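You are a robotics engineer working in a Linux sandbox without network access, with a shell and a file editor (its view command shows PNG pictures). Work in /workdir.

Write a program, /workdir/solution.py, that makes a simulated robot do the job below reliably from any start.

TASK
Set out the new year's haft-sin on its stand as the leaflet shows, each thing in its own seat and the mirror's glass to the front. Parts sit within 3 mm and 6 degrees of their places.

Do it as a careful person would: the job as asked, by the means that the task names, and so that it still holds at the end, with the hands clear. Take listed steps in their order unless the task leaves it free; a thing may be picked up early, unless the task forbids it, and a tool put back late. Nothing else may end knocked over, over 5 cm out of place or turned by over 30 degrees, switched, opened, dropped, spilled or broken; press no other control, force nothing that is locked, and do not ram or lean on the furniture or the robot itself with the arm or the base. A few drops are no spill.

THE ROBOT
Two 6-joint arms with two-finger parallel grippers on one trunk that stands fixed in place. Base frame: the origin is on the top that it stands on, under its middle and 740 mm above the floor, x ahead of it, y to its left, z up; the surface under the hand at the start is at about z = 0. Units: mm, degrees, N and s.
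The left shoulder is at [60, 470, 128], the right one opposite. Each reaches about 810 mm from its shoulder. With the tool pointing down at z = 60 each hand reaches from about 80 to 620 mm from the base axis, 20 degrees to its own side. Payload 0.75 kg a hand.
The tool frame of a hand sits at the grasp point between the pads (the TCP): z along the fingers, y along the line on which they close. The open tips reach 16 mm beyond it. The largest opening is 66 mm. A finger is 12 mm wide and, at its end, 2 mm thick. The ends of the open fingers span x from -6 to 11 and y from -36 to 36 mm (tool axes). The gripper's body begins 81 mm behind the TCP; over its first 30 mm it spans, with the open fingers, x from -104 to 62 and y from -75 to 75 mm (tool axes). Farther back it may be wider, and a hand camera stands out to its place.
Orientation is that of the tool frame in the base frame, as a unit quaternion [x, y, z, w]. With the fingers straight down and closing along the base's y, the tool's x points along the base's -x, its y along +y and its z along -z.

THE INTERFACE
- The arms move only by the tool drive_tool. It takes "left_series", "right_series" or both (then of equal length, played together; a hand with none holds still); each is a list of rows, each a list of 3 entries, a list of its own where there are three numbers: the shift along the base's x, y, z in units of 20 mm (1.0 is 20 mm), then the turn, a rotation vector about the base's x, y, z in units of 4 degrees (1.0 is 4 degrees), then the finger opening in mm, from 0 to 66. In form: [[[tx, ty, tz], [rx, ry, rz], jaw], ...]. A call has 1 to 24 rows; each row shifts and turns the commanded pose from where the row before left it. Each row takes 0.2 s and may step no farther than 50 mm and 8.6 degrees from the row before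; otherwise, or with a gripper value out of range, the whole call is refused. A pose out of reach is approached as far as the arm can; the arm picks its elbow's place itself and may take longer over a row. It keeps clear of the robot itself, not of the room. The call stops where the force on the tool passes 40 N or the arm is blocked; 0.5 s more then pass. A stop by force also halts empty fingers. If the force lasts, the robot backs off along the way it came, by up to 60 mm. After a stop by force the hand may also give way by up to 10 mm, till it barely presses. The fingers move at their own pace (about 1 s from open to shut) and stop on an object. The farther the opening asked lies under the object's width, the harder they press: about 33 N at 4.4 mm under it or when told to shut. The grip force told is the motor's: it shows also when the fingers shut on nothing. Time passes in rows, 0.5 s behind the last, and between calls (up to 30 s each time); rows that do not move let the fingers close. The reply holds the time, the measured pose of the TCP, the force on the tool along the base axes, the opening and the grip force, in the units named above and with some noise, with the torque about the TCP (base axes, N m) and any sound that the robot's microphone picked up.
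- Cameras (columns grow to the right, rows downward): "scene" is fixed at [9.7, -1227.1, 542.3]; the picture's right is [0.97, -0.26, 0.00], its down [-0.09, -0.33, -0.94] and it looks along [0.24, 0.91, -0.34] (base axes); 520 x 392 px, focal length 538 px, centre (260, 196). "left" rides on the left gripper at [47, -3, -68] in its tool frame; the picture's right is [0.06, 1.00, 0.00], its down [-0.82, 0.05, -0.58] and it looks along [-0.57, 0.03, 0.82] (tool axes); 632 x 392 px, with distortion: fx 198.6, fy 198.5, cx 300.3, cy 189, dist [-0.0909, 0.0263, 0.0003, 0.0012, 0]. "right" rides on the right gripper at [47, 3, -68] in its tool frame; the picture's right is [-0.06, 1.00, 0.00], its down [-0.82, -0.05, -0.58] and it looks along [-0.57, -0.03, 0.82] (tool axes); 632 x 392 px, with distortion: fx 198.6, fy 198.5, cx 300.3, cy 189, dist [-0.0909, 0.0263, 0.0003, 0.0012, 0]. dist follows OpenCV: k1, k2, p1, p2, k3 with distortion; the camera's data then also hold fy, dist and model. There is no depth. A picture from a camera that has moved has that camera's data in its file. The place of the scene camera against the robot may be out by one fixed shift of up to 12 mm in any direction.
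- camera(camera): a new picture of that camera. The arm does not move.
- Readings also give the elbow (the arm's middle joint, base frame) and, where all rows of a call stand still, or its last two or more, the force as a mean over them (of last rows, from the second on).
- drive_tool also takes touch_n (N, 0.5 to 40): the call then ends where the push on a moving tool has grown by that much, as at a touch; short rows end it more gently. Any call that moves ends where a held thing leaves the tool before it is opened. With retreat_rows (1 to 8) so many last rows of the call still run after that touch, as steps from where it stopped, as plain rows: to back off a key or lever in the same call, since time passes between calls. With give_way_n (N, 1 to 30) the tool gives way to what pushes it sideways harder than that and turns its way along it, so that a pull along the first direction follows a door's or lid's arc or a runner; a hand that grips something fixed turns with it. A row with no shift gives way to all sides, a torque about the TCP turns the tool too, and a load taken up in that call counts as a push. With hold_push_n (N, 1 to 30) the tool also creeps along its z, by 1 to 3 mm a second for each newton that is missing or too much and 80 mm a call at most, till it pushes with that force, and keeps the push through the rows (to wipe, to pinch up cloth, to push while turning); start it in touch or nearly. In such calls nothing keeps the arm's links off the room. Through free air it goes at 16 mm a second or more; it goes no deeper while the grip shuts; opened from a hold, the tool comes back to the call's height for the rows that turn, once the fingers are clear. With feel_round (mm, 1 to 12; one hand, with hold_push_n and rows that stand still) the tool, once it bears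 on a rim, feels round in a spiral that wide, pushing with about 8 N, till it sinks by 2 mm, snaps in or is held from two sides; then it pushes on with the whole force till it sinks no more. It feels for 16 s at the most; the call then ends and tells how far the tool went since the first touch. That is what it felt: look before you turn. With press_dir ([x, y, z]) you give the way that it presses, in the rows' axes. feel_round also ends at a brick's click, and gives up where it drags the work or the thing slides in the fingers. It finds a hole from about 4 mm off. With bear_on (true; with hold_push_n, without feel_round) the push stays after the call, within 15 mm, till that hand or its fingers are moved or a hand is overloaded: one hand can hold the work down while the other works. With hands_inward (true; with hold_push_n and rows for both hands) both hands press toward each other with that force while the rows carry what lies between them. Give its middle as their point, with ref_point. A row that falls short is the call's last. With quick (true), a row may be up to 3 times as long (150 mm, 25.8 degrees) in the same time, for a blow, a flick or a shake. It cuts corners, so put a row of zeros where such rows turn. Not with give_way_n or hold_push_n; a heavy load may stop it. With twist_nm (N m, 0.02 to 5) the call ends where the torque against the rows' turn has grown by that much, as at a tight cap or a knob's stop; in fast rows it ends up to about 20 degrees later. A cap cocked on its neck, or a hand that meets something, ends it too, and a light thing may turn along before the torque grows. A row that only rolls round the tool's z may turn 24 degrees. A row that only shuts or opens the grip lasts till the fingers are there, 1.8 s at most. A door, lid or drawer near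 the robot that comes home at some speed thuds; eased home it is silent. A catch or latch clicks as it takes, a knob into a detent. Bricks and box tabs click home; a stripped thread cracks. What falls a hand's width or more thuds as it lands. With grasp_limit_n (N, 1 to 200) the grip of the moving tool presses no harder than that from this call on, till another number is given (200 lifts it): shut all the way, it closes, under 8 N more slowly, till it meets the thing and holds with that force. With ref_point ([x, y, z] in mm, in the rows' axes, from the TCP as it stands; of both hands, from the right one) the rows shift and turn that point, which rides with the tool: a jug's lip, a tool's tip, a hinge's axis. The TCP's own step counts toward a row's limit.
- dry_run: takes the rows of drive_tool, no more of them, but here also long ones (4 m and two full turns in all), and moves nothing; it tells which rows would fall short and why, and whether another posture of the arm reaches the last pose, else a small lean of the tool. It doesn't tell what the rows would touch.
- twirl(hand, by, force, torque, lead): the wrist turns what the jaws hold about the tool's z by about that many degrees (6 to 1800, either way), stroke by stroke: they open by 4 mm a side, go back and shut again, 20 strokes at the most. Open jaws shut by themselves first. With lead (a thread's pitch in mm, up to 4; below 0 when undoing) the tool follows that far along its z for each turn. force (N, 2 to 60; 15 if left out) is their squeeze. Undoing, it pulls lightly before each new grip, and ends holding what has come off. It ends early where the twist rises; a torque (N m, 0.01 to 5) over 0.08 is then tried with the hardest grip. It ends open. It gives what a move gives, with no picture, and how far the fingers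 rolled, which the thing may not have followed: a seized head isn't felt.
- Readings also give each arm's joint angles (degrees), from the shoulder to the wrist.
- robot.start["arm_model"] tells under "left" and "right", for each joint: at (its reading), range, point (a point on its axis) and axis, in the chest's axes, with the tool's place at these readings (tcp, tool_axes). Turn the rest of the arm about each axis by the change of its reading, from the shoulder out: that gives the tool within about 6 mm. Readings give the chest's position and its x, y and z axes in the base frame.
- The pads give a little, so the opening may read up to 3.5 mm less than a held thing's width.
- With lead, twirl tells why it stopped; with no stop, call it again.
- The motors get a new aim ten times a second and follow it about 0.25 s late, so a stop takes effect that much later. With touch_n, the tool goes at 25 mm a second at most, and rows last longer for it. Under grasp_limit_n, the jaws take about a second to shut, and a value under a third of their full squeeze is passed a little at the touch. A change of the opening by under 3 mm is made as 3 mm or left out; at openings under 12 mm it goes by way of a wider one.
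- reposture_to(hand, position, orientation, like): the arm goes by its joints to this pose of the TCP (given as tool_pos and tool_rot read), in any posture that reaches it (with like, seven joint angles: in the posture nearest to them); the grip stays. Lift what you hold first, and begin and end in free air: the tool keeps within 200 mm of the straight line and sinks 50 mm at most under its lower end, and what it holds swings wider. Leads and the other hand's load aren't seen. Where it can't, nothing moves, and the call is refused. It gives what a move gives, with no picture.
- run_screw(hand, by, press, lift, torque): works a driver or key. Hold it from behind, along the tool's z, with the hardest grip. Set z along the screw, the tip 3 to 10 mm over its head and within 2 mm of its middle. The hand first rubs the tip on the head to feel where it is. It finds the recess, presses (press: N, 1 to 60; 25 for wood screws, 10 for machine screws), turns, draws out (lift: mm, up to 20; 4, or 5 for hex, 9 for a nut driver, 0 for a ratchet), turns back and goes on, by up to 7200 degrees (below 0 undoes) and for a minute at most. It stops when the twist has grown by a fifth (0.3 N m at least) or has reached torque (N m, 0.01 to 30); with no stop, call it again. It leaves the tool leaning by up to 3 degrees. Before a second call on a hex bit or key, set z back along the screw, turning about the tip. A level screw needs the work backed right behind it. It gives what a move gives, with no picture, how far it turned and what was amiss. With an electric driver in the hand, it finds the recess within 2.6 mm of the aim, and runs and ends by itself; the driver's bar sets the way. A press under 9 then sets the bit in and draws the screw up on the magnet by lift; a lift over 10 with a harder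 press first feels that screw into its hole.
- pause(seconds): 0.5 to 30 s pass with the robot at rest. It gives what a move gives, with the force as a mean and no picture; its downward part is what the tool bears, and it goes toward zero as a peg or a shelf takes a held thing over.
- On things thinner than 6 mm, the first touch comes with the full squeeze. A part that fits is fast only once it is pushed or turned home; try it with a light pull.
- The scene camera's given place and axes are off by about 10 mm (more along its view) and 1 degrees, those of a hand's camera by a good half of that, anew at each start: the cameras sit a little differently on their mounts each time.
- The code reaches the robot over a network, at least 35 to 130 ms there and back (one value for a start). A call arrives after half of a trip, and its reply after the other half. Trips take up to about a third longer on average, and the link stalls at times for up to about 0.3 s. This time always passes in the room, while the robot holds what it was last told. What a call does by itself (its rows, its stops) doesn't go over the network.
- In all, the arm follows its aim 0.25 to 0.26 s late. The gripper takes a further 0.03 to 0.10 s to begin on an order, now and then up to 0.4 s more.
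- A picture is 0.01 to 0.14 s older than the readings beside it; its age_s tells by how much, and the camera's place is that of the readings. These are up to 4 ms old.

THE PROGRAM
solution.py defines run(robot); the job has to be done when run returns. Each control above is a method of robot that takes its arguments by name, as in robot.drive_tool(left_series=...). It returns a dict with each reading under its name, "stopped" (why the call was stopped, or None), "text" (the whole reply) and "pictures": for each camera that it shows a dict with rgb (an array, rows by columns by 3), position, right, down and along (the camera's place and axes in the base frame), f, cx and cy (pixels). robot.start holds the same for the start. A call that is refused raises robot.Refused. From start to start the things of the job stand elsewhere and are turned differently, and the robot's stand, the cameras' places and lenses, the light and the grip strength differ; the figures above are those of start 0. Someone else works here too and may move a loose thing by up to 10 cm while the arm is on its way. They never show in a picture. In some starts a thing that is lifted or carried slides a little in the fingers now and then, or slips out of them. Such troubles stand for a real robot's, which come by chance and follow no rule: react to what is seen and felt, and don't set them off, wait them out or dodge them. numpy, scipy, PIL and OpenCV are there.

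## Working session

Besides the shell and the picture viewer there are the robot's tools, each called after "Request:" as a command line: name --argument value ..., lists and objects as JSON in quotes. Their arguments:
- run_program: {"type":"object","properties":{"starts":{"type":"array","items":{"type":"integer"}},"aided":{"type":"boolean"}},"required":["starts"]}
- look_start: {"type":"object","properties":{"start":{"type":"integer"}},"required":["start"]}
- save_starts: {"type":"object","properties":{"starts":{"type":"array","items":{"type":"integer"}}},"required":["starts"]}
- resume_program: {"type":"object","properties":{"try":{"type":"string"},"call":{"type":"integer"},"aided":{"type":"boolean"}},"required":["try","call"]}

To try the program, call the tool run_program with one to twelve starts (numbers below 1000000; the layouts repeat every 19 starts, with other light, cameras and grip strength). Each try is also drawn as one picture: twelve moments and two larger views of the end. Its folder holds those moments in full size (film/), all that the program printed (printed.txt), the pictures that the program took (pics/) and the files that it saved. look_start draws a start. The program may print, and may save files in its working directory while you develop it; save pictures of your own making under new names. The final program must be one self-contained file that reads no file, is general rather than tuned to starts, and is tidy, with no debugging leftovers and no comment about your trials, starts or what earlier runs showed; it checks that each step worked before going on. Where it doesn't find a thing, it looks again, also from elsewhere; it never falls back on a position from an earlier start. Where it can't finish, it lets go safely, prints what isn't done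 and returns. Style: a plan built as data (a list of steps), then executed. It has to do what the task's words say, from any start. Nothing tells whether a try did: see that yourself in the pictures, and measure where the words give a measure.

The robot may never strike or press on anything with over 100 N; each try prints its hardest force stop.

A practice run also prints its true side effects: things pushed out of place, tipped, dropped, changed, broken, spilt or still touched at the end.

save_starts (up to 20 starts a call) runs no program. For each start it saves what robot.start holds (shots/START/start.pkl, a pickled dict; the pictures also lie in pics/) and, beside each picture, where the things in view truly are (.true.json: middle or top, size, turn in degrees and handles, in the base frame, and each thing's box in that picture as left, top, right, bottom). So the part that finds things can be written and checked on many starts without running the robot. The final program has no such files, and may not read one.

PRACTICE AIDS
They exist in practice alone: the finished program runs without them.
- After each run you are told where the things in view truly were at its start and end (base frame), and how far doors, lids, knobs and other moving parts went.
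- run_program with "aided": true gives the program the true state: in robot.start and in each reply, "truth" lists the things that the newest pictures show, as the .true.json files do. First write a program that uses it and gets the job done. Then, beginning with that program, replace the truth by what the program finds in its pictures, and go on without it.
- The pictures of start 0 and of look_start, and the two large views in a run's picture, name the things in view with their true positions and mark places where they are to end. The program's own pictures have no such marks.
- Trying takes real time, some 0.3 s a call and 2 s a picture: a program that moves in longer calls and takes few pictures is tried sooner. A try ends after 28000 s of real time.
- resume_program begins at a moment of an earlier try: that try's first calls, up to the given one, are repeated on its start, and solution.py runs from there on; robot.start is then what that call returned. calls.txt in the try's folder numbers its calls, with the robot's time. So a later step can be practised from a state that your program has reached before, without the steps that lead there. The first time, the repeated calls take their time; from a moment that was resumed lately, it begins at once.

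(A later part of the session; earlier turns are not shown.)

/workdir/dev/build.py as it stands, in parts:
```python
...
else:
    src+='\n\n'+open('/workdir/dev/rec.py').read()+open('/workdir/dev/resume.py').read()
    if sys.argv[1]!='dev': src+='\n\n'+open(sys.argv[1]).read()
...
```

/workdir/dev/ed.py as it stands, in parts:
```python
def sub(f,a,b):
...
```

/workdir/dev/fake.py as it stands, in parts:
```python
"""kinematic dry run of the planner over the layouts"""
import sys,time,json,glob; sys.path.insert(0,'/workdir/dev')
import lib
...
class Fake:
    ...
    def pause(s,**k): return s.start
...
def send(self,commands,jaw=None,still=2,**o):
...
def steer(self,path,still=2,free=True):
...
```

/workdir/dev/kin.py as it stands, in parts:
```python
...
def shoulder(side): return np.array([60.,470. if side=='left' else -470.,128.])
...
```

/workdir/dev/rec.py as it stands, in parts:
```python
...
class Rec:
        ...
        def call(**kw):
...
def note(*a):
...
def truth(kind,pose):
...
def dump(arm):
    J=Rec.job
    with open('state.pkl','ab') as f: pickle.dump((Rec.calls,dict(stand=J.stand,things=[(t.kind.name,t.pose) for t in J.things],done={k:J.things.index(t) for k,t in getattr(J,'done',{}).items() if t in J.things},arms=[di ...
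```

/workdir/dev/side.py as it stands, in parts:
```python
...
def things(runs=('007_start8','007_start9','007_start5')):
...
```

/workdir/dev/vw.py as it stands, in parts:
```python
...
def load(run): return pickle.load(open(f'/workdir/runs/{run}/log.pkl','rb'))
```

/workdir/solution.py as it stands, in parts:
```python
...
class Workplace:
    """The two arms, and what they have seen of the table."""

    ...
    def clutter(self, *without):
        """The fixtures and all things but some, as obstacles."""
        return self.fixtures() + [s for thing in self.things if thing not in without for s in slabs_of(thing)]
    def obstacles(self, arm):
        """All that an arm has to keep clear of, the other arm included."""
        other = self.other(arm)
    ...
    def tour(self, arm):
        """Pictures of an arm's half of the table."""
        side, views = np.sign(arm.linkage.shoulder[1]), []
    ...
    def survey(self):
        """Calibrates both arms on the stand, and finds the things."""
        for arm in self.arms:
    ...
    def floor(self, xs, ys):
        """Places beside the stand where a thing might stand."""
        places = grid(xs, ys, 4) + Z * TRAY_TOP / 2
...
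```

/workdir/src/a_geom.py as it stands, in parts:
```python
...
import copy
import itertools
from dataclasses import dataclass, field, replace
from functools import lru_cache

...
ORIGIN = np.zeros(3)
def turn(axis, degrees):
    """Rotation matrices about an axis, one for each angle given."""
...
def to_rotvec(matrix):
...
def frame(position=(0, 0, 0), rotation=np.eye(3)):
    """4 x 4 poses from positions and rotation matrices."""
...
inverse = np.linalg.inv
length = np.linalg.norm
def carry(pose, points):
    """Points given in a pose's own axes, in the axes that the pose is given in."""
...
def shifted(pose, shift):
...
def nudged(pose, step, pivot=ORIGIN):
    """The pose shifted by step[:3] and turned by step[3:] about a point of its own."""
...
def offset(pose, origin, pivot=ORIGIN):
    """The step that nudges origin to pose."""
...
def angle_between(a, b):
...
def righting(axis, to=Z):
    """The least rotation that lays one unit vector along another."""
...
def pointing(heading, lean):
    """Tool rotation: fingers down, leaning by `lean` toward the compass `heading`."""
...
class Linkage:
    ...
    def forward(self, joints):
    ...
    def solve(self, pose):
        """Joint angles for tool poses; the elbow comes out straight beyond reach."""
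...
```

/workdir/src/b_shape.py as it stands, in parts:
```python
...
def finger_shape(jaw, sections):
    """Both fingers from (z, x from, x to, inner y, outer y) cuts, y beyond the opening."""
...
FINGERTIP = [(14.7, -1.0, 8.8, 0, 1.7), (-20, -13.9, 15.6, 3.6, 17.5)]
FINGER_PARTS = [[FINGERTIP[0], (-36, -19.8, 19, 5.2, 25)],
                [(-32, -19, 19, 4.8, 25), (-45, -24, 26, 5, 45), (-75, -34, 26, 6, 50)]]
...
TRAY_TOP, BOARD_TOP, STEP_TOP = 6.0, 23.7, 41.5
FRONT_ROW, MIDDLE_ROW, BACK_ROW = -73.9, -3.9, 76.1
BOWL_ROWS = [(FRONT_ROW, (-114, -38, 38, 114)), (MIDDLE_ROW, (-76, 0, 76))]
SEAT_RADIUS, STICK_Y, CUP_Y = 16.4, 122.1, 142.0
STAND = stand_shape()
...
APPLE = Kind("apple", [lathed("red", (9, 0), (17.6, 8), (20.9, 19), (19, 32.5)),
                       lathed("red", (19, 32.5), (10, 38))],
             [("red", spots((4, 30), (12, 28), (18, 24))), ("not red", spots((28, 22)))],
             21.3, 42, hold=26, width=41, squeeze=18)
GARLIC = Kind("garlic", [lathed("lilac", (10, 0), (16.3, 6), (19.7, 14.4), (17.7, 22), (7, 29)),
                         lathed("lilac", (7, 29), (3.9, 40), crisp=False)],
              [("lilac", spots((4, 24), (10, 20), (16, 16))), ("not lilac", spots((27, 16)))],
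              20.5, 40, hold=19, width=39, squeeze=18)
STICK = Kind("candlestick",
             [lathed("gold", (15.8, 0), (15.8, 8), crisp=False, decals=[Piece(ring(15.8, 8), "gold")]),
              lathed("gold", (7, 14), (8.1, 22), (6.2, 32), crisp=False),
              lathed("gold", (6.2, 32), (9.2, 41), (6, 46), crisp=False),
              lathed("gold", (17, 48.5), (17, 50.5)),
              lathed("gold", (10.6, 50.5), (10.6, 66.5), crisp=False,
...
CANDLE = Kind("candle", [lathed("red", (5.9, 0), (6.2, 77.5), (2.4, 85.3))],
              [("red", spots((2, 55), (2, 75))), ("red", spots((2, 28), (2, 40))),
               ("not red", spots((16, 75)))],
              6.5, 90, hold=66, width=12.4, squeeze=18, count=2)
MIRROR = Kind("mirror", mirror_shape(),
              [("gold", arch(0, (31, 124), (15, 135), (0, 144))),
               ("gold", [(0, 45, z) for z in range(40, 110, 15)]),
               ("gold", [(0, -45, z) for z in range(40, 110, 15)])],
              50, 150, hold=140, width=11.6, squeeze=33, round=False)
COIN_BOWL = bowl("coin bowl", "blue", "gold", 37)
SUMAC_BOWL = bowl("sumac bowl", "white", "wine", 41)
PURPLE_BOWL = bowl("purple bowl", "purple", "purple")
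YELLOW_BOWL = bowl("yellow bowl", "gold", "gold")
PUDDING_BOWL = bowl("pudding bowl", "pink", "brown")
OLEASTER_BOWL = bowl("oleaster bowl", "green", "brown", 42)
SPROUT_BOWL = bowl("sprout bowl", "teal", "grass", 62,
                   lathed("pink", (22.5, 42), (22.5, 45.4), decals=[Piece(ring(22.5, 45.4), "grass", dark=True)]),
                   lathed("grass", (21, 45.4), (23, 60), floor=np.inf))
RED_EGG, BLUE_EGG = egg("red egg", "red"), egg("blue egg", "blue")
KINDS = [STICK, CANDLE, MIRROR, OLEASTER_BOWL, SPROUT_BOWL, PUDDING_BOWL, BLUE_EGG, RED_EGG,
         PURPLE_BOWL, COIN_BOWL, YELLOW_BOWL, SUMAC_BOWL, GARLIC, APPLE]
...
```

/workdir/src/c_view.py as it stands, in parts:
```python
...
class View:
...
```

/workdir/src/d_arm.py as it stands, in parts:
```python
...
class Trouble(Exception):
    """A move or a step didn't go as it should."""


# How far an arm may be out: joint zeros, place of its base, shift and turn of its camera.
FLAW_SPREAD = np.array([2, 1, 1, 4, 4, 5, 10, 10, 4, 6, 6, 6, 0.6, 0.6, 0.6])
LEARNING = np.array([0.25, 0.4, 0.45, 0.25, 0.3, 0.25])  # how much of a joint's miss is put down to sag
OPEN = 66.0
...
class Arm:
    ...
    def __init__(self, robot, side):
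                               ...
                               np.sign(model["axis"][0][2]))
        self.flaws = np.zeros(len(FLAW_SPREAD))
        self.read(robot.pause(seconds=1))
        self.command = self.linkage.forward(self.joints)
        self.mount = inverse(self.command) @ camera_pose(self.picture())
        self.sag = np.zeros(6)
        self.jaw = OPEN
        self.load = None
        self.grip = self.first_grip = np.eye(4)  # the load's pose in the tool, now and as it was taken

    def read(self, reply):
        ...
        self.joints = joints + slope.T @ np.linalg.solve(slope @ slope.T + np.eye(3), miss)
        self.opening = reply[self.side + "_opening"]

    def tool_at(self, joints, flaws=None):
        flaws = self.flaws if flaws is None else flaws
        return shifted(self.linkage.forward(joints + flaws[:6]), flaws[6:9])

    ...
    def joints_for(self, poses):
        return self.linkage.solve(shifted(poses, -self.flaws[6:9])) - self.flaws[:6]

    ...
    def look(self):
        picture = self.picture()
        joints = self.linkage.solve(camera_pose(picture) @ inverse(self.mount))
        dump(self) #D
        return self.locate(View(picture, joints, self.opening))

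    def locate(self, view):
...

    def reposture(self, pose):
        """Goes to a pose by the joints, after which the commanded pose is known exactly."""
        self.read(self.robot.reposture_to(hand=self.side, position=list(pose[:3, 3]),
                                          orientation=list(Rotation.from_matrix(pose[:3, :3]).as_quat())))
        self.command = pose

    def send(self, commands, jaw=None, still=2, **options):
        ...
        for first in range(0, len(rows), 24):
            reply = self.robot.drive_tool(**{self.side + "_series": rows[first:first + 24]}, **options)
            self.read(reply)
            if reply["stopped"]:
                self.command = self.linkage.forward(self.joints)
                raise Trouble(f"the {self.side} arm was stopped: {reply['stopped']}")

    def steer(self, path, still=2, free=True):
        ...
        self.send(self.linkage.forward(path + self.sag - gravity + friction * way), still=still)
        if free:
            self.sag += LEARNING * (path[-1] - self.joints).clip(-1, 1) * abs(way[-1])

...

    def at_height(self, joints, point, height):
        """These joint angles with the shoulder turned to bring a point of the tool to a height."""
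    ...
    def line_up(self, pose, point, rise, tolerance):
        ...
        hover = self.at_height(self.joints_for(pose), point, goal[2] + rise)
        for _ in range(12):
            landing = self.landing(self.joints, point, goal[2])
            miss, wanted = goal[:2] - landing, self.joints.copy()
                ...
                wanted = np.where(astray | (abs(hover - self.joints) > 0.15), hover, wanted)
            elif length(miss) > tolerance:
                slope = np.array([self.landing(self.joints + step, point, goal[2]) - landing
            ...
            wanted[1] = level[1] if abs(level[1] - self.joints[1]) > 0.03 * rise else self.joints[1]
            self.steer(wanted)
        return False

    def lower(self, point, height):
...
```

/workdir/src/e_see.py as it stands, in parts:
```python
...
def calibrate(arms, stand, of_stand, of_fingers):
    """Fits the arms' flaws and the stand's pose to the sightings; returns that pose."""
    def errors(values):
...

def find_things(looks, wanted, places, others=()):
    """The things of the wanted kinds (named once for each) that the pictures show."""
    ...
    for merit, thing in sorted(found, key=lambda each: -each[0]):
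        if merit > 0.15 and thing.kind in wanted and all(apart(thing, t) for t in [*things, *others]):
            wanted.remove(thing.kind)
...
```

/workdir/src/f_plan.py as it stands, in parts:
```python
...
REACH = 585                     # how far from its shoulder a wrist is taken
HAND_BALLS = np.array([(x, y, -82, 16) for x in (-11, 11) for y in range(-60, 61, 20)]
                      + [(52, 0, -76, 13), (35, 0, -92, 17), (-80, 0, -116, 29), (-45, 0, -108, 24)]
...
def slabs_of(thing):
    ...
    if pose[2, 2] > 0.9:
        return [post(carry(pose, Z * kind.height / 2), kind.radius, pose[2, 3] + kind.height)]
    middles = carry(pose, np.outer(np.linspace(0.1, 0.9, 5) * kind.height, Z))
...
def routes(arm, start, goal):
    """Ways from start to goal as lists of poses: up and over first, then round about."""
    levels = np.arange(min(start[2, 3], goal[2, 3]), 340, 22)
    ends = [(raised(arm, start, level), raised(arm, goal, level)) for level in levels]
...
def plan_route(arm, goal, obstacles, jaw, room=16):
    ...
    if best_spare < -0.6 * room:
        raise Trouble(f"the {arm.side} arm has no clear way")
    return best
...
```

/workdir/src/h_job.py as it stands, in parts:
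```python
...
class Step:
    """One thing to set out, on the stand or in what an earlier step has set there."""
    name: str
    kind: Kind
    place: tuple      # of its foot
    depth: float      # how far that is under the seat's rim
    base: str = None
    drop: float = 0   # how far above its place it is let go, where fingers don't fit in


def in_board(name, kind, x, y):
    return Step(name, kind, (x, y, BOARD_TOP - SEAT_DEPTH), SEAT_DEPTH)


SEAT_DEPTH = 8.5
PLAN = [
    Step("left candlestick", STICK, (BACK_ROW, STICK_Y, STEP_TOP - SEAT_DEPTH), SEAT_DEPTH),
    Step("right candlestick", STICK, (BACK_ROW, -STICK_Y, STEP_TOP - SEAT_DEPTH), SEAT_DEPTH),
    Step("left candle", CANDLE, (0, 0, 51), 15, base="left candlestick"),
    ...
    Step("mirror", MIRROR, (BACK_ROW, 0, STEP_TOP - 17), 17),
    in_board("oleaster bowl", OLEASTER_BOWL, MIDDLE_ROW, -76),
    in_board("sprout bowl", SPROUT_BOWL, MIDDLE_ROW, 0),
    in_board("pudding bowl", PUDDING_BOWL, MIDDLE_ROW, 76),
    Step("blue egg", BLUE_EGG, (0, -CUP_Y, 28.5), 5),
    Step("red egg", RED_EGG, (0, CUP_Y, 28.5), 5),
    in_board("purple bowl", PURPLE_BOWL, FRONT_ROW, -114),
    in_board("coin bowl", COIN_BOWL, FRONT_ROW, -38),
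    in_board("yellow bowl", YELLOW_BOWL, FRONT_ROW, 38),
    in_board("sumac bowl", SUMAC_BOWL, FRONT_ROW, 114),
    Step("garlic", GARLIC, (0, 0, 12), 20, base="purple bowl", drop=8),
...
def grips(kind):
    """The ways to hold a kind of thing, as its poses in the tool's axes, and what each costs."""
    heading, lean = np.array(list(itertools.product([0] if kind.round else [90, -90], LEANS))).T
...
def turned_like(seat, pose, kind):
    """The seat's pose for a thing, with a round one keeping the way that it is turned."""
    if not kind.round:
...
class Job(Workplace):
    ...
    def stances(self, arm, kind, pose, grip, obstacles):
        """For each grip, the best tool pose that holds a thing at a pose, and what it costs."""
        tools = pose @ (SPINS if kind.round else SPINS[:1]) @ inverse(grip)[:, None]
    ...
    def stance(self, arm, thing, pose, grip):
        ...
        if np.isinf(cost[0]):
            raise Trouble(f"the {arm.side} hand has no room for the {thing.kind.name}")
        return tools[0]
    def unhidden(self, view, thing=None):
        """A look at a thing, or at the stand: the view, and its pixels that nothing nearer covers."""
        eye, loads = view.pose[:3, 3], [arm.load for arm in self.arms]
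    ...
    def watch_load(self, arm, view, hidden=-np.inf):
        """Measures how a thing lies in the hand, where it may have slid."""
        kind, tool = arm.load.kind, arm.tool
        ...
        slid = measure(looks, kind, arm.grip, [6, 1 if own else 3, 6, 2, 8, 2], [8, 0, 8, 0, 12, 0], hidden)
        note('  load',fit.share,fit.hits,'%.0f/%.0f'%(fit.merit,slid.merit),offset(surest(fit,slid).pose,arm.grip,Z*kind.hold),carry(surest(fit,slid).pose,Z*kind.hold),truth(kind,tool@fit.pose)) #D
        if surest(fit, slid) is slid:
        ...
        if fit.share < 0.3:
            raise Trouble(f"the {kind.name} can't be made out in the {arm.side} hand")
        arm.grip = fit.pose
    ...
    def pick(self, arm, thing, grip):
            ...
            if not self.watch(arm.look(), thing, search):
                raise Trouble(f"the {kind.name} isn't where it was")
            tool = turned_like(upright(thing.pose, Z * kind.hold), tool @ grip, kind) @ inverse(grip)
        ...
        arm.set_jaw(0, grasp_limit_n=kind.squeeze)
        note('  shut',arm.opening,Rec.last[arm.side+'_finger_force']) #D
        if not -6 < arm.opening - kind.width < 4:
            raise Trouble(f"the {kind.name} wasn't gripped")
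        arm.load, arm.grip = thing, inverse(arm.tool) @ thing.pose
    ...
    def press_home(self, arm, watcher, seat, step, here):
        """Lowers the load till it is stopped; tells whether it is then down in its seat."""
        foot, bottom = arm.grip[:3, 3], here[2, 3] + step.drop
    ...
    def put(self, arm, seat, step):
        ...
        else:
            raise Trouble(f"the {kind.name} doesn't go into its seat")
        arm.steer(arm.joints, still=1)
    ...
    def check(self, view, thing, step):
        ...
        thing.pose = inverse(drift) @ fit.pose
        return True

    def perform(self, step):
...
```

```bash
cd /workdir && mkdir -p old && cp -r src old/src_015 && python - <<'E'
import sys; sys.path.insert(0,'dev')
from ed import sub
D='src/d_arm.py'
sub(D,'''        self.flaws = np.zeros(len(FLAW_SPREAD))
        self.read(robot.pause(seconds=1))
        self.command = self.linkage.forward(self.joints)
        self.mount = inverse(self.command) @ camera_pose(self.picture())
        self.sag = np.zeros(6)
        self.jaw = OPEN
        self.load = None
        self.grip = self.first_grip = np.eye(4)  # the load's pose in the tool, now and as it was taken
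''','''        self.flaws, self.sag = np.zeros(len(FLAW_SPREAD)), np.zeros(6)
        self.correction = np.eye(4)              # of the tool's pose, by the latest sight of the stand
        self.jaw, self.load = OPEN, None
        self.grip = self.first_grip = np.eye(4)  # the load's pose in the tool, now and as it was taken
        self.read(robot.pause(seconds=1))
        self.command, self.adrift = self.linkage.forward(self.joints), True  # adrift: it is only a guess
        self.mount = inverse(self.command) @ camera_pose(self.picture())
''')
sub(D,'''        self.opening = reply[self.side + "_opening"]
''','''        self.opening = reply[self.side + "_opening"]
        if self.load:
            self.load.pose = self.tool @ self.grip
''')
sub(D,"        return shifted(self.linkage.forward(joints + flaws[:6]), flaws[6:9])","        return self.correction @ shifted(self.linkage.forward(joints + flaws[:6]), flaws[6:9])")
sub(D,"self.linkage.solve(shifted(poses, -self.flaws[6:9]))","self.linkage.solve(shifted(inverse(self.correction) @ poses, -self.flaws[6:9]))")
sub(D,'''        picture = self.picture()
        joints = self.linkage.solve(camera_pose(picture) @ inverse(self.mount))
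        dump(self) #D
        return self.locate(View(picture, joints, self.opening))
''','''        view = View(self.picture(), self.joints, self.opening)
        dump(self) #D
        return self.locate(view)
''')
sub(D,'''        self.read(self.robot.reposture_to(hand=self.side, position=list(pose[:3, 3]),
                                          orientation=list(Rotation.from_matrix(pose[:3, :3]).as_quat())))
        self.command = pose
''','''        self.call(self.robot.reposture_to, hand=self.side, position=list(pose[:3, 3]),
                  orientation=list(Rotation.from_matrix(pose[:3, :3]).as_quat()))
        self.command, self.adrift = pose, False
''')
sub(D,'''    def reposture(self, pose):''','''    def call(self, control, **arguments):
        """Calls a control that moves this arm; a stop or a refusal is a Trouble."""
        try:
            reply = control(**arguments)
            self.read(reply)
            complaint = reply["stopped"]
        except self.robot.Refused as refusal:
            complaint = f"refused: {refusal}"
        if complaint:
            self.command, self.adrift = self.linkage.forward(self.joints), True
            raise Trouble(f"{self.side} arm: {complaint}")

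    def reposture(self, pose):''')
sub(D,'''            reply = self.robot.drive_tool(**{self.side + "_series": rows[first:first + 24]}, **options)
            self.read(reply)
            if reply["stopped"]:
                self.command = self.linkage.forward(self.joints)
                raise Trouble(f"the {self.side} arm was stopped: {reply['stopped']}")
''','''            self.call(self.robot.drive_tool, **{self.side + "_series": rows[first:first + 24]}, **options)
''')
sub(D,"        if free:\n            self.sag","        if free and not self.adrift:\n            self.sag")
sub(D,'''    def at_height(self, joints, point, height):''','''    def feel_round(self):
        """Feels in a spiral for the seat on whose rim the load bears, and presses it in."""
        self.send([], still=3, hold_push_n=4, feel_round=4.5, press_dir=[0, 0, -1])
        note('  felt',Rec.last['text'].split('\\n')[-1]) #D
        gravity, _ = trailing(self.joints[None])
        self.command, self.adrift = self.linkage.forward(self.joints + self.sag - gravity[0]), True

    def at_height(self, joints, point, height):''')
sub(D,"        for _ in range(12):\n            landing","        for attempt in range(7):\n            landing")
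sub(D,"elif length(miss) > tolerance:","elif length(miss) > tolerance + 0.05 * attempt:")
sub(D,"                return True\n            level","                return\n            level")
sub(D,'''            self.steer(wanted)
        return False
''','''            self.steer(np.linspace(self.joints, wanted, int(abs(wanted - self.joints).max() / 1.2) + 2)[1:])
''')
B='src/b_shape.py'
sub(B,'''    kind: Kind
    pose: np.ndarray

    @property
    def place(self):
        return self.pose[:3, 3]
''','''    kind: Kind
    pose: np.ndarray
    home: np.ndarray = None  # its pose when it last stood beside the stand

    @property
    def place(self):
        return self.pose[:3, 3]

    @property
    def middle(self):
        return carry(self.pose, Z * self.kind.height / 2)
''')
sub(B,"21.3, 42, hold=26,","21.3, 42, hold=27,")
sub(B,"20.5, 40, hold=19,","20.5, 40, hold=21.5,")
sub('src/f_plan.py',"return [post(carry(pose, Z * kind.height / 2), kind.radius,","return [post(thing.middle, kind.radius,")
sub('src/f_plan.py','''    levels = np.arange(min(start[2, 3], goal[2, 3]), 340, 22)''','''    levels = np.arange(max(min(start[2, 3], goal[2, 3]), 0 if arm.load else CRUISE), 340, 22)''')
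sub('src/f_plan.py','''HAND_BALLS =''','''CRUISE = 105                    # an empty hand stays this high, over whatever may have been moved
HAND_BALLS =''')
sub('src/e_see.py','''def find_things(looks, wanted, places, others=()):''','''def find_things(looks, wanted, places, others, least=0.15):''')
sub('src/e_see.py','if merit > 0.15 and','if merit > least and')
E
cat > src/g_work.py <<'E'


# ------------------------------------------------------------- the workplace

# Where the left hand looks the table over from: x, y, heading and lean; the right one mirrors it.
SURVEY = [(330, 400, 0, -5), (200, 330, -20, -20), (170, 200, -30, -15), (260, 130, 0, -10),
          (360, 110, -10, 5), (430, 150, 10, 10), (440, 330, -20, 8), (420, 470, 10, 5),
          (300, 480, 30, -5)]
OTHER_TOURS = [(20, 45), (-35, -30)]  # the shifts of that round when it has to be made again
TABLE = ((20, 570), (-640, 640))
# What stays behind where some things stood: half depth, half width, top and corner radius.
HOLDERS = {CANDLE: (0, 0, 23, 14), MIRROR: (17, 37, 23), RED_EGG: (0, 0, 12, 18), BLUE_EGG: (0, 0, 12, 18)}


class Workplace:
    """The two arms, and what they have seen of the table."""

    def __init__(self, robot):
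        self.arms = [Arm(robot, side) for side in ("left", "right")]
        self.stand, self.things, self.holders, self.surveyed = level_pose(336, 0, 0), [], [], False
        Rec.job=self #D

    def other(self, arm):
        return self.arms[arm is self.arms[0]]

    def nearest(self, place):
        """The arms, the one on the side of a place first."""
        return sorted(self.arms, key=lambda arm: length(arm.linkage.shoulder - place))

    def fixtures(self):
        """The stand, the furniture and the robot's own trunk, as obstacles; the table comes first."""
        stand = self.stand
        found = [slab(stand, 2000, 2000, TRAY_TOP if self.surveyed else 175),
                 slab(stand, 108, 168, BOARD_TOP), slab(stand, 32, 168, STEP_TOP, at=(76, 0)),
                 post((-10, 0, 0), 60, 50), post((-10, 0, 0), 45, 1000)]
        found += [slab(stand, 0, 0, 40, 20, at=(0, side * CUP_Y)) for side in (1, -1)]
        found += [slab(np.eye(4), 200, 2000, top, at=(200 + x, 0)) for x, top in ((583, 90), (610, 170), (655, 500))]
        for each in self.arms:
            found += [post(each.linkage.shoulder, 100, 25), post(each.linkage.shoulder, 72, 165)]
        return found + self.holders

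    def clutter(self, *without):
        """The fixtures and all things but some, as obstacles."""
        return self.fixtures() + [s for thing in self.things if thing not in without for s in slabs_of(thing)]

    def obstacles(self, arm):
        """All that an arm has to keep clear of, the other arm included."""
        other = self.other(arm)
        middles, radii = body_balls(other, other.joints, other.jaw)
        return self.clutter(arm.load) + [
            post(middle, radius + 8, middle[2] + radius + 8, middle[2] - radius - 8)
            for number, (middle, radius) in enumerate(zip(middles, radii)) if radius > 0 or number % 9 == 0]

    def travel(self, arm, goal):
        if arm.adrift:
            arm.reposture(arm.command)
        route = plan_route(arm, goal, self.obstacles(arm), max(arm.opening, arm.jaw))
        follow(arm, route, 22 if arm.load else 32)

    def aside(self, arm):
        return frame((280, 450 * np.sign(arm.linkage.shoulder[1]), 260), pointing(0, 0))

    def park(self, arm):
        if length(arm.tool[:3, 3] - self.aside(arm)[:3, 3]) > 40:
            self.travel(arm, self.aside(arm))

    def tour(self, arm, shift=(0, 0)):
        """Pictures of an arm's half of the table."""
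        side, views = np.sign(arm.linkage.shoulder[1]), []
        self.park(self.other(arm))
        for x, y, heading, lean in SURVEY:
            self.travel(arm, frame((x + shift[0], side * (y + shift[1]), 255), pointing(side * heading, lean)))
            views.append(arm.look())
        return views

    def visit(self, place, distances, count):
        """Brings one hand after the other to some viewpoints on a place, and yields it at each."""
        for arm in self.nearest(place):
            self.park(self.other(arm))
            for pose in varied(arm, *viewpoints(arm, place, distances, self.obstacles(arm)), count):
                with suppress(NoWay):
                    self.travel(arm, pose)
                    yield arm

    def study_stand(self, arm):
        """Pictures of an arm's half of the table and of the stand, and the stand's rough pose."""
        views = []
        for shift in [(0, 0)] + OTHER_TOURS:
            views += self.tour(arm, shift)
            if (stand := rough_stand(views)) is not None:
                break
        else:
            raise Trouble("the stand isn't to be seen")
        poses = varied(arm, *viewpoints(arm, carry(stand, BOARD_TOP * Z), (250, 300), self.obstacles(arm)), 8)
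        for pose, jaw in zip(sorted(poses, key=lambda p: arm.joints_for(p)[5]), itertools.cycle((45, 25, OPEN))):
            arm.jaw = jaw
            self.travel(arm, pose)
            views.append(arm.look())
        arm.jaw = OPEN
        return views, stand

    def survey(self):
        """Calibrates both arms on the stand, and finds the things."""
        for arm in self.arms:
            arm.reposture(self.aside(arm))
        views, guesses = {}, {}
        of_stand, of_fingers = {arm: [] for arm in self.arms}, {arm: [] for arm in self.arms}
        for arm in self.arms:
            views[arm], guesses[arm] = self.study_stand(arm)
        self.stand = guesses[self.arms[0]]
        for finger_span, stand_span in ((12, 9), (0, 2)):
            for arm in self.arms:
                of_fingers[arm] = [s for view in views[arm][-6:] if (s := sight_fingers(arm, view, finger_span))]
            calibrate(self.arms, self.stand, of_stand, of_fingers)
            for arm in self.arms:
                located = [arm.locate(view) for view in views[arm]]
                guess = self.stand if of_stand[arm] else guesses[arm]
                near = [view for view in located if clearness(view, view.unhidden(), guess[:3, 3]) > 0]
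                of_stand[arm] = [s for view in near if (s := sight_stand(view, guess, stand_span))]
            self.stand = calibrate(self.arms, self.stand, of_stand, of_fingers)
        note('sightings',[(len(of_stand[a]),len(of_fingers[a])) for a in self.arms]) #D
        if not all(len(of_stand[arm]) > 2 and of_fingers[arm] for arm in self.arms):
            raise Trouble("the arms can't be calibrated")
        self.take_stock([arm.locate(view) for arm in self.arms for view in views[arm]])
        self.search_table()
        self.holders = [slab(t.pose, *HOLDERS[t.kind]) for t in self.things if t.kind in HOLDERS]
        self.surveyed = True

    def floor(self, xs, ys):
        """Places beside the stand where a thing might stand."""
        places = grid(xs, ys, 4) + Z * TRAY_TOP / 2
        return places[~self.on_stand(places)]

    def on_stand(self, places):
        return (abs(carry(inverse(self.stand), places)[..., :2]) < (112, 172)).all(-1)

    def missing(self):
        """The kinds of things that aren't known, once for each thing."""
        return [kind for kind in KINDS for _ in range(kind.count - sum(t.kind is kind for t in self.things))]

    def take_stock(self, views):
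        looks = [(view, view.unhidden()) for view in views]
        self.things += find_things(looks, self.missing(), self.floor(*TABLE), self.things)

    def search_table(self):
        """Looks the table over again, from other places, while something is missing."""
        for shift in OTHER_TOURS:
            if self.missing():
                self.take_stock([view for arm in self.arms for view in self.tour(arm, shift)])

    def spot(self, thing, views):
        """Seeks a thing round where it was; tells whether the views show it."""
        others = [t for t in self.things if t is not thing]
        looks = [(view, view.unhidden((t.kind.shape, t.pose) for t in others)) for view in views]
        places = self.floor(*[(at - 140, at + 141) for at in thing.place[:2]])
        for found in find_things(looks, [thing.kind], places, others, least=0.3):
            thing.pose = found.pose
            return True
        return False

    def find_again(self, thing):
        """Looks for a thing from one place after another; it counts as missing till it is seen."""
        self.things.remove(thing)
        views = []
        for arm in self.visit(thing.place * (1, 1, 0), (210, 260), 2):
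            views.append(arm.look())
            if self.spot(thing, views):
                self.things.append(thing)
                return
E
cat > src/h_hand.py <<'E'


# ------------------------------------------------------------------ handling

@dataclass
class Seat:
    """Where a thing is to stand."""
    pose: np.ndarray
    depth: float = 0    # how far its foot is then under a rim
    snug: bool = False  # whether that rim fits the foot closely
    base: Thing = None  # the thing that it stands in


LEANS = np.arange(-20, 56, 5)
SPINS = frame(rotation=turn(Z, np.arange(0, 360, 10)))


def grips(kind):
    """The ways to hold a kind of thing, as its poses in the tool's axes, and what each costs."""
    heading, lean = np.array(list(itertools.product([0] if kind.round else [90, -90], LEANS))).T
    tools = frame(Z * kind.hold, pointing(heading, lean)) @ frame(-PINCH)
    return inverse(tools), (lean / 18) ** 2


def drop_for(grip, seat):
    """How far above its seat a thing is let go, so that the fingertips stay over the rim."""
    z, x0, x1, _, _ = FINGERTIP[0]
    tips = carry(inverse(grip), [(x0, 0, z), (x1, 0, z)])
    return (seat.depth + 1.5 - tips[..., 2].min(-1)).clip(0)


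def upright(pose, pivot=ORIGIN):
    return nudged(pose, np.r_[ORIGIN, to_rotvec(righting(pose[:3, 2]))], pivot)


def settled(thing):
    """A thing's pose, upright unless it was seen to lean clearly."""
    leaning = angle_between(thing.pose[:3, 2], Z) > 5
    return thing.pose if leaning else upright(thing.pose, Z * thing.kind.hold)


def turned_like(seat, pose, kind):
    """The seat's pose for a thing, with a round one keeping the way that it is turned."""
    if not kind.round:
        return seat
    return frame(seat[:3, 3], righting(pose[:3, 2], seat[:3, 2]) @ pose[:3, :3])


def hover(kind):
    """How far above its grip the open hand is clear of a thing."""
    return kind.height - kind.hold + 32


def stances(arm, kind, pose, grip, obstacles):
    """For each grip, the best tool pose that holds a thing at a pose, and what it costs."""
    tools = pose[..., None, :, :] @ (SPINS if kind.round else SPINS[:1]) @ inverse(grip)[:, None]
    cost = np.maximum(strain(arm, tools), strain(arm, shifted(tools, Z * 45)) - 2)
    near = cost < 25
    if near.any():
        balls = body_balls(arm, arm.joints_for(tools[near]), min(kind.width + 12, OPEN), loaded=False)
        gap = gaps(*balls, obstacles)
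        cost[near] += np.where(gap.min(0) > 1, (((14 - gap) / 5).clip(0) ** 2).sum(0), np.inf)
    cost[~near] = np.inf
    return tools[np.arange(len(grip)), cost.argmin(1)], cost.min(1)


class Handler(Workplace):
    """Picks things up and puts them down, going by the hands' cameras."""

    def __init__(self, robot):
        super().__init__(robot)
        self.lost = []

    def stances_at(self, arm, thing, seat, grip):
        poses = shifted(seat.pose, np.outer(drop_for(grip, seat), Z))
        return stances(arm, thing.kind, poses, grip, self.clutter(thing, seat.base))

    def stance(self, arm, thing, seat, grip):
        tools, cost = self.stances_at(arm, thing, seat, grip[None])
        note('  stance',cost,arm.joints_for(tools[0])) #D
        if np.isinf(cost[0]):
            raise NoWay(f"the {arm.side} hand has no room for the {thing.kind.name}")
        return tools[0]

    def unhidden(self, view, thing=None):
        """A look at a thing, or at the stand: the view, and its pixels that nothing nearer covers."""
        eye = view.pose[:3, 3]
        distance = length(thing.middle - eye) if thing else np.inf
        bodies = [(t.kind.shape, t.pose) for t in self.things if length(t.middle - eye) < distance]
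        bodies += [(finger_shape(arm.opening, part), arm.tool) for arm in self.arms for part in FINGER_PARTS
                   if length(arm.tool - view.tool) > 50]
        return view, view.unhidden(bodies)

    def look_by_stand(self, arm):
        """Takes a picture, and corrects the arm's pose by where it shows the stand."""
        arm.correction = np.eye(4)
        view = arm.look()
        fit = fit_edges([self.unhidden(view)], STAND, self.stand, [3, 3, 3, 0.5, 0.5, 0.5], (5, 4, 3, 2, 2))
        note('  drift',fit.share,fit.hits,offset(fit.pose,self.stand)) #D
        if fit.share > 0.5:
            arm.correction = self.stand @ inverse(fit.pose)
        return arm.locate(view)

    def watch(self, view, thing, search):
        """Measures a loose thing anew; it is a Trouble if it isn't there."""
        kind, looks = thing.kind, [self.unhidden(view, thing)]
        spin = 0.01 if kind.round else 4
        fit = measure(looks, kind, settled(thing), [8, 8, 2, 0.3, 0.3, spin], [search, search, 3, 0, 0, 0])
        fit = surest(fit, measure(looks, kind, fit.pose, [4, 4, 4, 4, 4, spin], [1.5, 1.5, 0, 5, 5, 0]))
        colours = resemblance(looks, kind.signs, fit.pose[None])[0]
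        note('  watch',kind.name,fit.share,fit.hits,colours,offset(fit.pose,thing.pose,Z*kind.hold),fit.pose[:3,3],truth(kind,fit.pose)) #D
        if fit.hits < 20 or fit.share < (0.4 if colours > 0.3 else 0.65):
            self.lost.append(thing)
            raise Trouble(f"the {kind.name} isn't where it was")
        thing.pose = fit.pose

    def watch_neighbours(self, view, thing):
        """Finds the things round one that have been moved since they were seen."""
        for other in self.things:
            if other is not thing and length(other.place - thing.place) < 160 and not self.on_stand(other.place):
                look = self.unhidden(view, other)
                if clearness(*look, other.middle) > 0.002 and resemblance([look], other.kind.signs, other.pose[None]) < 0.1:
                    note('  neighbour',other.kind.name,other.place,truth(other.kind,other.pose)) #D
                    self.spot(other, [view])

    def watch_load(self, arm, views, hidden=-np.inf):
        """Measures how a thing lies in the hand, where it may have slid."""
        thing, kind, tool = arm.load, arm.load.kind, arm.tool
        thing.pose = tool @ arm.grip
        looks = [(copy.copy(view), self.unhidden(view, thing)[1]) for view in views]
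        for view, _ in looks:
            view.pose = inverse(tool) @ view.pose
        fit = measure(looks, kind, arm.first_grip, [1.5, 0.7, 1.5, 0.6, 0.8, 0.6], [3, 0, 3, 0, 0, 0], hidden)
        slid = measure(looks, kind, arm.grip, [6, 1, 6, 4, 8, 2], [8, 0, 8, 5, 12, 0], hidden)
        note('  load',fit.share,fit.hits,'%.0f/%.0f'%(fit.merit,slid.merit),offset(surest(fit,slid).pose,arm.grip,Z*kind.hold),carry(surest(fit,slid).pose,Z*kind.hold),truth(kind,tool@fit.pose)) #D
        if surest(fit, slid) is slid:
            fit, arm.first_grip = slid, slid.pose
        if fit.share > 0.3:
            arm.grip, thing.pose = fit.pose, tool @ fit.pose
        elif hidden < 0:
            raise Trouble(f"the {kind.name} can't be made out in the {arm.side} hand")

    def pick(self, arm, thing, grip):
        kind = thing.kind
        self.park(self.other(arm))
        arm.jaw, arm.correction = min(kind.width + 22, OPEN), np.eye(4)
        tool = self.stance(arm, thing, Seat(settled(thing)), grip)
        self.travel(arm, shifted(tool, Z * hover(kind)))
        for rise, search in ((hover(kind) - 18, 10), (0, 3)):
            view = arm.look()
            self.watch(view, thing, search)
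            if rise:
                self.watch_neighbours(view, thing)
                self.stance(arm, thing, Seat(settled(thing)), grip)
            tool = turned_like(settled(thing), tool @ grip, kind) @ inverse(grip)
            for _ in range(3):
                arm.glide(shifted(tool, Z * rise))
                miss = offset(shifted(tool, Z * rise), arm.tool, PINCH)
                note('  glide',miss) #D
                if length(miss[:2]) < 1.6 and abs(miss[2]) < 1.8 + rise / 6:
                    break
        if not self.on_stand(thing.place):
            thing.home = settled(thing)
        arm.set_jaw(0, grasp_limit_n=kind.squeeze)
        note('  shut',arm.opening,Rec.last[arm.side+'_finger_force']) #D
        if not -6 < arm.opening - kind.width < 4:
            raise Trouble(f"the {kind.name} wasn't gripped")
        arm.load, arm.grip = thing, inverse(arm.tool) @ thing.pose
        arm.grip[1, 3] -= carry(arm.grip, Z * kind.hold)[1]
        arm.first_grip = arm.grip
        arm.glide(shifted(arm.tool, Z * 38), pace=6)
        self.watch_load(arm, [arm.look()])

    def post_watcher(self, arm, target):
        """Brings the other arm to where it sees a point from the stand's front, if it can."""
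        watcher = self.other(arm)
        poses, cost = viewpoints(watcher, target, (160, 190, 220, 260), self.obstacles(watcher), ahead=30, room=28)
        sight = target - carry(poses, watcher.mount[:3, 3])
        distance, best = length(sight, axis=1), (0.7, -0.4 * np.sign(watcher.linkage.shoulder[1]), -0.6)
        cost += 8 * length(sight / distance[:, None] - best, axis=1) + distance / 40
        for pose in poses[np.argsort(cost)[:3]]:
            with suppress(NoWay):
                self.travel(watcher, pose)
                return [watcher]
        return []

    def sight(self, arm, watchers, seat, hidden=-np.inf):
        """Measures the load and its seat in the same pictures; returns the pose that the load is to have."""
        by_stand = self.on_stand(seat.pose[:3, 3])
        views = [self.look_by_stand(each) if by_stand else each.look() for each in watchers]
        self.watch_load(arm, views, hidden)
        goal, base = seat.pose, seat.base
        if base and seat.snug:
            looks = [self.unhidden(view, base) for view in views]
            fit = measure(looks, base.kind, base.pose, [1, 1, 0.3, 0.2, 0.2, 0.01], [0] * 6, SEAT_DEPTH)
            note('  base',fit.share,fit.hits,offset(fit.pose,base.pose)) #D
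            goal = fit.pose @ inverse(base.pose) @ goal
        return turned_like(goal, arm.load.pose, arm.load.kind)

    def aim(self, arm, watchers, seat):
        """Brings the load's foot just above its seat; returns the height that it is to come down to."""
        for rounds in range(3):
            goal = shifted(self.sight(arm, watchers, seat), Z * drop_for(arm.grip, seat))
            entry, foot = shifted(goal, Z * (seat.depth - 2) * seat.snug), arm.grip[:3, 3]
            miss = entry[:2, 3] - arm.landing(arm.joints, foot, entry[2, 3])
            note('  aim',miss,'up',arm.load.place[2]-entry[2,3],'tilt',angle_between(arm.load.pose[:3,2],goal[:3,2]),'drop',drop_for(arm.grip,seat)) #D
            if rounds and length(miss) < 0.5 + 0.2 * rounds:
                break
            arm.line_up(entry @ inverse(arm.grip), foot, 9, 0.5)
        return goal[2, 3]

    def press_home(self, arm, watchers, seat, bottom):
        """Lowers the load till it is stopped; tells whether it is then down in its seat."""
        foot, drop, rim = arm.grip[:3, 3], drop_for(arm.grip, seat), bottom + seat.depth
        caught = seat.snug and arm.lower(foot, rim - 6.5) > rim - 3
        if not caught:
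            height = arm.lower(foot, bottom if drop else bottom - 3)
            if height > bottom + 1.2:
                height = arm.lower(foot, bottom if drop else height - 5)
            caught = seat.snug and height > bottom + 3.5
        if caught:
            note('  caught',arm.load.place[2]-bottom) #D
            arm.feel_round()
        height = arm.load.place[2]
        miss = carry(inverse(self.sight(arm, watchers, seat, seat.depth + 2)), arm.load.place) - Z * drop
        note('  down',height-bottom,'seen',miss,'tilt',angle_between(arm.load.pose[:3,2],Z)) #D
        return miss[2] < 3.5 and (seat.snug or length(miss[:2]) < 2)

    def put(self, arm, seat):
        """Sets the load into a seat and lets go; returns the arms whose cameras are on it."""
        thing, kind = arm.load, arm.load.kind
        above = seat.depth + 24 - drop_for(arm.grip, seat)
        self.travel(arm, shifted(self.stance(arm, thing, seat, arm.grip), Z * above))
        watchers = [arm]
        if not kind.round and self.on_stand(seat.pose[:3, 3]):
            watchers += self.post_watcher(arm, seat.pose[:3, 3] + Z * 60)
        for _ in range(4):
            bottom = self.aim(arm, watchers, seat)
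            if self.press_home(arm, watchers, seat, bottom):
                break
            arm.glide(shifted(arm.tool, Z * (bottom + seat.depth * seat.snug + 12 - thing.place[2])), free=False)
        else:
            raise Trouble(f"the {kind.name} doesn't go into its seat")
        self.let_go(arm)
        thing.pose = turned_like(seat.pose, thing.pose, kind)
        return watchers

    def let_go(self, arm):
        """Takes the pressure off, opens the fingers and lifts the hand clear."""
        kind, arm.load = arm.load.kind, None
        arm.steer(arm.joints, still=1)
        arm.set_jaw(kind.width + 10)
        arm.glide(shifted(arm.tool, Z * hover(kind)))

    def sits(self, views, thing, seat):
        """Whether these views show a thing in its seat."""
        kind, hidden = thing.kind, seat.depth + 2
        looks, spin = [self.unhidden(view, thing) for view in views], 0.01 if kind.round else 3
        guess = turned_like(seat.pose, thing.pose, kind)
        fit = measure(looks, kind, guess, [1, 1, 0.7, 0.7, 0.7, spin], [1.5, 1.5, 0, 0, 0, 0], hidden)
        free = measure(looks, kind, guess, [5, 5, 5, 8, 8, spin], [3, 3, 5, 5, 5, 0], hidden)
        note('  check',fit.share,fit.hits,'%.0f/%.0f'%(fit.merit,free.merit),offset(fit.pose,guess,Z*kind.height/2),offset(free.pose,guess,Z*kind.height/2),truth(kind,fit.pose)) #D
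        fit = surest(fit, free)
        miss = offset(fit.pose, guess, Z * kind.height / 2)
        if fit.share < 0.4 or fit.hits < 12:
            return False
        thing.pose = fit.pose
        return length(miss[:2]) < 2.4 and abs(miss[2]) < 3.2 and length(miss[3:]) < 4.5

    def check(self, watchers, thing, seat):
        """Whether a thing sits in its seat; in doubt, it is looked at from other places too."""
        views = [self.look_by_stand(arm) for arm in watchers]
        if views and self.sits(views, thing, seat):
            return True
        for arm in itertools.islice(self.visit(seat.pose[:3, 3] + Z * thing.kind.height / 2, (130, 160, 200), 2), 2):
            views.append(self.look_by_stand(arm))
            if self.sits(views, thing, seat):
                return True
        return False
E
rm src/h_job.py; cat > src/i_job.py <<'E'


# ------------------------------------------------------------------- the job

@dataclass(eq=False)
class Step:
    """One thing to set out, on the stand or in what an earlier step has set there."""
    name: str
    kind: Kind
    place: tuple      # of its foot
    depth: float      # how far that is under the seat's rim
    snug: bool = True
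    base: str = None


def in_board(name, kind, x, y):
    return Step(name, kind, (x, y, BOARD_TOP - SEAT_DEPTH), SEAT_DEPTH)


PLAN = [
    Step("left candlestick", STICK, (BACK_ROW, STICK_Y, STEP_TOP - SEAT_DEPTH), SEAT_DEPTH),
    Step("right candlestick", STICK, (BACK_ROW, -STICK_Y, STEP_TOP - SEAT_DEPTH), SEAT_DEPTH),
    Step("left candle", CANDLE, (0, 0, 51.5), 15, base="left candlestick"),
    Step("right candle", CANDLE, (0, 0, 51.5), 15, base="right candlestick"),
    Step("mirror", MIRROR, (BACK_ROW, 0, STEP_TOP - 13.5), 13.5),
    in_board("oleaster bowl", OLEASTER_BOWL, MIDDLE_ROW, -76),
    in_board("sprout bowl", SPROUT_BOWL, MIDDLE_ROW, 0),
    in_board("pudding bowl", PUDDING_BOWL, MIDDLE_ROW, 76),
    Step("blue egg", BLUE_EGG, (0, -CUP_Y, 29), 10.5, snug=False),
    Step("red egg", RED_EGG, (0, CUP_Y, 29), 10.5, snug=False),
    in_board("purple bowl", PURPLE_BOWL, FRONT_ROW, -114),
    in_board("coin bowl", COIN_BOWL, FRONT_ROW, -38),
    in_board("yellow bowl", YELLOW_BOWL, FRONT_ROW, 38),
    in_board("sumac bowl", SUMAC_BOWL, FRONT_ROW, 114),
    Step("garlic", GARLIC, (0, 0, 11.5), 22.7, snug=False, base="purple bowl"),
    Step("apple", APPLE, (0, 0, 11.5), 22.7, snug=False, base="yellow bowl"),
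]
STEPS = {step.name: step for step in PLAN}

ATTEMPTS = 7                      # to move one thing, each with a new grip
RELAY = ((70, 180), (-130, 131))  # where one arm may set a thing down for the other
RELAY_COST = 7.0
HELD_UP = (CANDLE, MIRROR)        # these stand only in a holder or a seat


class Job(Handler):
    """Works through the plan, and gets over what goes wrong."""

    def __init__(self, robot):
        super().__init__(robot)
        self.done = {}     # the things that sit in their seats, by the names of the steps
        self.shunned = []  # (thing, arm, grip) that came to nothing

    def seat(self, step):
        base = self.done.get(step.base)
        origin = base.pose if base else self.seat(STEPS[step.base]).pose if step.base else self.stand
        return Seat(upright(origin @ frame(step.place)), step.depth, step.snug, base)

    def thing_for(self, step):
        """The nearest thing of a step's kind that isn't set out yet."""
        if step.kind in self.missing():
            self.search_table()
        loose = [t for t in self.things if t.kind is step.kind and t not in self.done.values()]
        place = self.seat(step).pose[:3, 3]
        return min(loose, key=lambda thing: length(thing.place - place), default=None)

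    def free_spots(self, thing):
        """The roomiest places between the arms where a thing can be set down."""
        if thing.kind in HELD_UP:
            return []
        places = grid(*RELAY, 22)
        room = clearance(places[:, None] + Z * 10, thing.kind.radius, self.clutter(thing)[1:])
        order = np.argsort(abs(places[:, 1]) / 10 - room.clip(0, 40))[:5]
        return [Seat(frame(places[number])) for number in order if room[number] > 6]

    def choose(self, thing, seat, direct):
        """(arm, grip, where to) for the best way to bring a thing to, or toward, its seat."""
        grip, price = grips(thing.kind)

        def costs(where):
            return {arm: self.stances_at(arm, thing, where, grip)[1] for arm in self.arms}

        take, give = costs(Seat(settled(thing))), costs(seat)
        for failed, arm, held in self.shunned:
            take[arm] += 5 * (failed is thing) * (length(offset(grip, held)[:, 3:], axis=1) < 12)
        ways = [(price + take[arm] + give[arm], arm, seat) for arm in self.arms if direct]
        if all(cost.min() > RELAY_COST for cost, _, _ in ways):
            for spot in self.free_spots(thing):
                stop = costs(spot)
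                rest = RELAY_COST + min((price + stop[arm] + give[arm]).min() for arm in self.arms)
                ways += [(price + take[arm] + stop[arm] + rest, arm, spot) for arm in self.arms]
        ways = [way for way in ways if np.isfinite(way[0].min())]
        if not ways:
            raise Trouble(f"neither hand has room for the {thing.kind.name}")
        cost, arm, target = min(ways, key=lambda way: way[0].min())
        note('choose',thing.kind.name,arm.side,cost.min(),'direct',target is seat,'lean',angle_between(grip[cost.argmin()][:3,2],-Z),target.pose[:3,3]) #D
        return arm, grip[cost.argmin()], target

    def move(self, step, thing, direct):
        """Moves a thing once, with one grip; tells whether it has then arrived."""
        seat = self.seat(step)
        arm, grip, target = self.choose(thing, seat, direct)
        try:
            self.pick(arm, thing, grip)
            watchers = self.put(arm, target)
        except Trouble:
            self.shunned += [(thing, arm, grip)] * (thing not in self.lost and arm.opening > 3)
            raise
        if target is not seat:
            return not direct
        if not self.check(watchers, thing, seat):
            raise Trouble(f"the {thing.kind.name} doesn't sit right")
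        self.done[step.name] = thing
        return True

    def set_back(self, arm):
        """Sets the load down where it came from or on a free spot; at worst it is let go low over one."""
        thing = arm.load
        seats = [Seat(thing.home, 15, True) if thing.kind in HELD_UP else Seat(thing.home)] + self.free_spots(thing)
        for seat in seats:
            with suppress(NoWay):
                self.put(arm, seat)
                return
        raise Trouble(f"there is no place to set the {thing.kind.name} down")

    def recover(self):
        """Frees both hands after a Trouble, and looks for what has been lost."""
        for arm in self.arms:
            if arm.load and arm.opening < arm.load.kind.width - 7:
                self.lost.append(arm.load)
                arm.load = None
            if not arm.load and arm.jaw == 0:
                arm.set_jaw(arm.opening + 12)
            if clearance(*body_balls(arm, arm.joints[None], arm.opening), self.obstacles(arm)) < 12:
                arm.glide(shifted(arm.tool, Z * 35), pace=6, free=False)
            if arm.load:
                self.set_back(arm)
        while self.lost:
            self.find_again(self.lost.pop())

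    def perform(self, step, direct=True):
        """Brings a step's thing to its seat, or else only to a free spot; tells whether that worked."""
        note('STEP',step.name,direct) #D
        troubled = False
        for _ in range(ATTEMPTS):
            try:
                if troubled:
                    self.recover()
                troubled, thing = False, self.thing_for(step)
                if thing is None:
                    break
                if self.move(step, thing, direct):
                    return True
            except Trouble as trouble:
                note('TROUBLE',trouble) #D
                print(f"{step.name}: {trouble}")
                troubled = True
        with suppress(Trouble):
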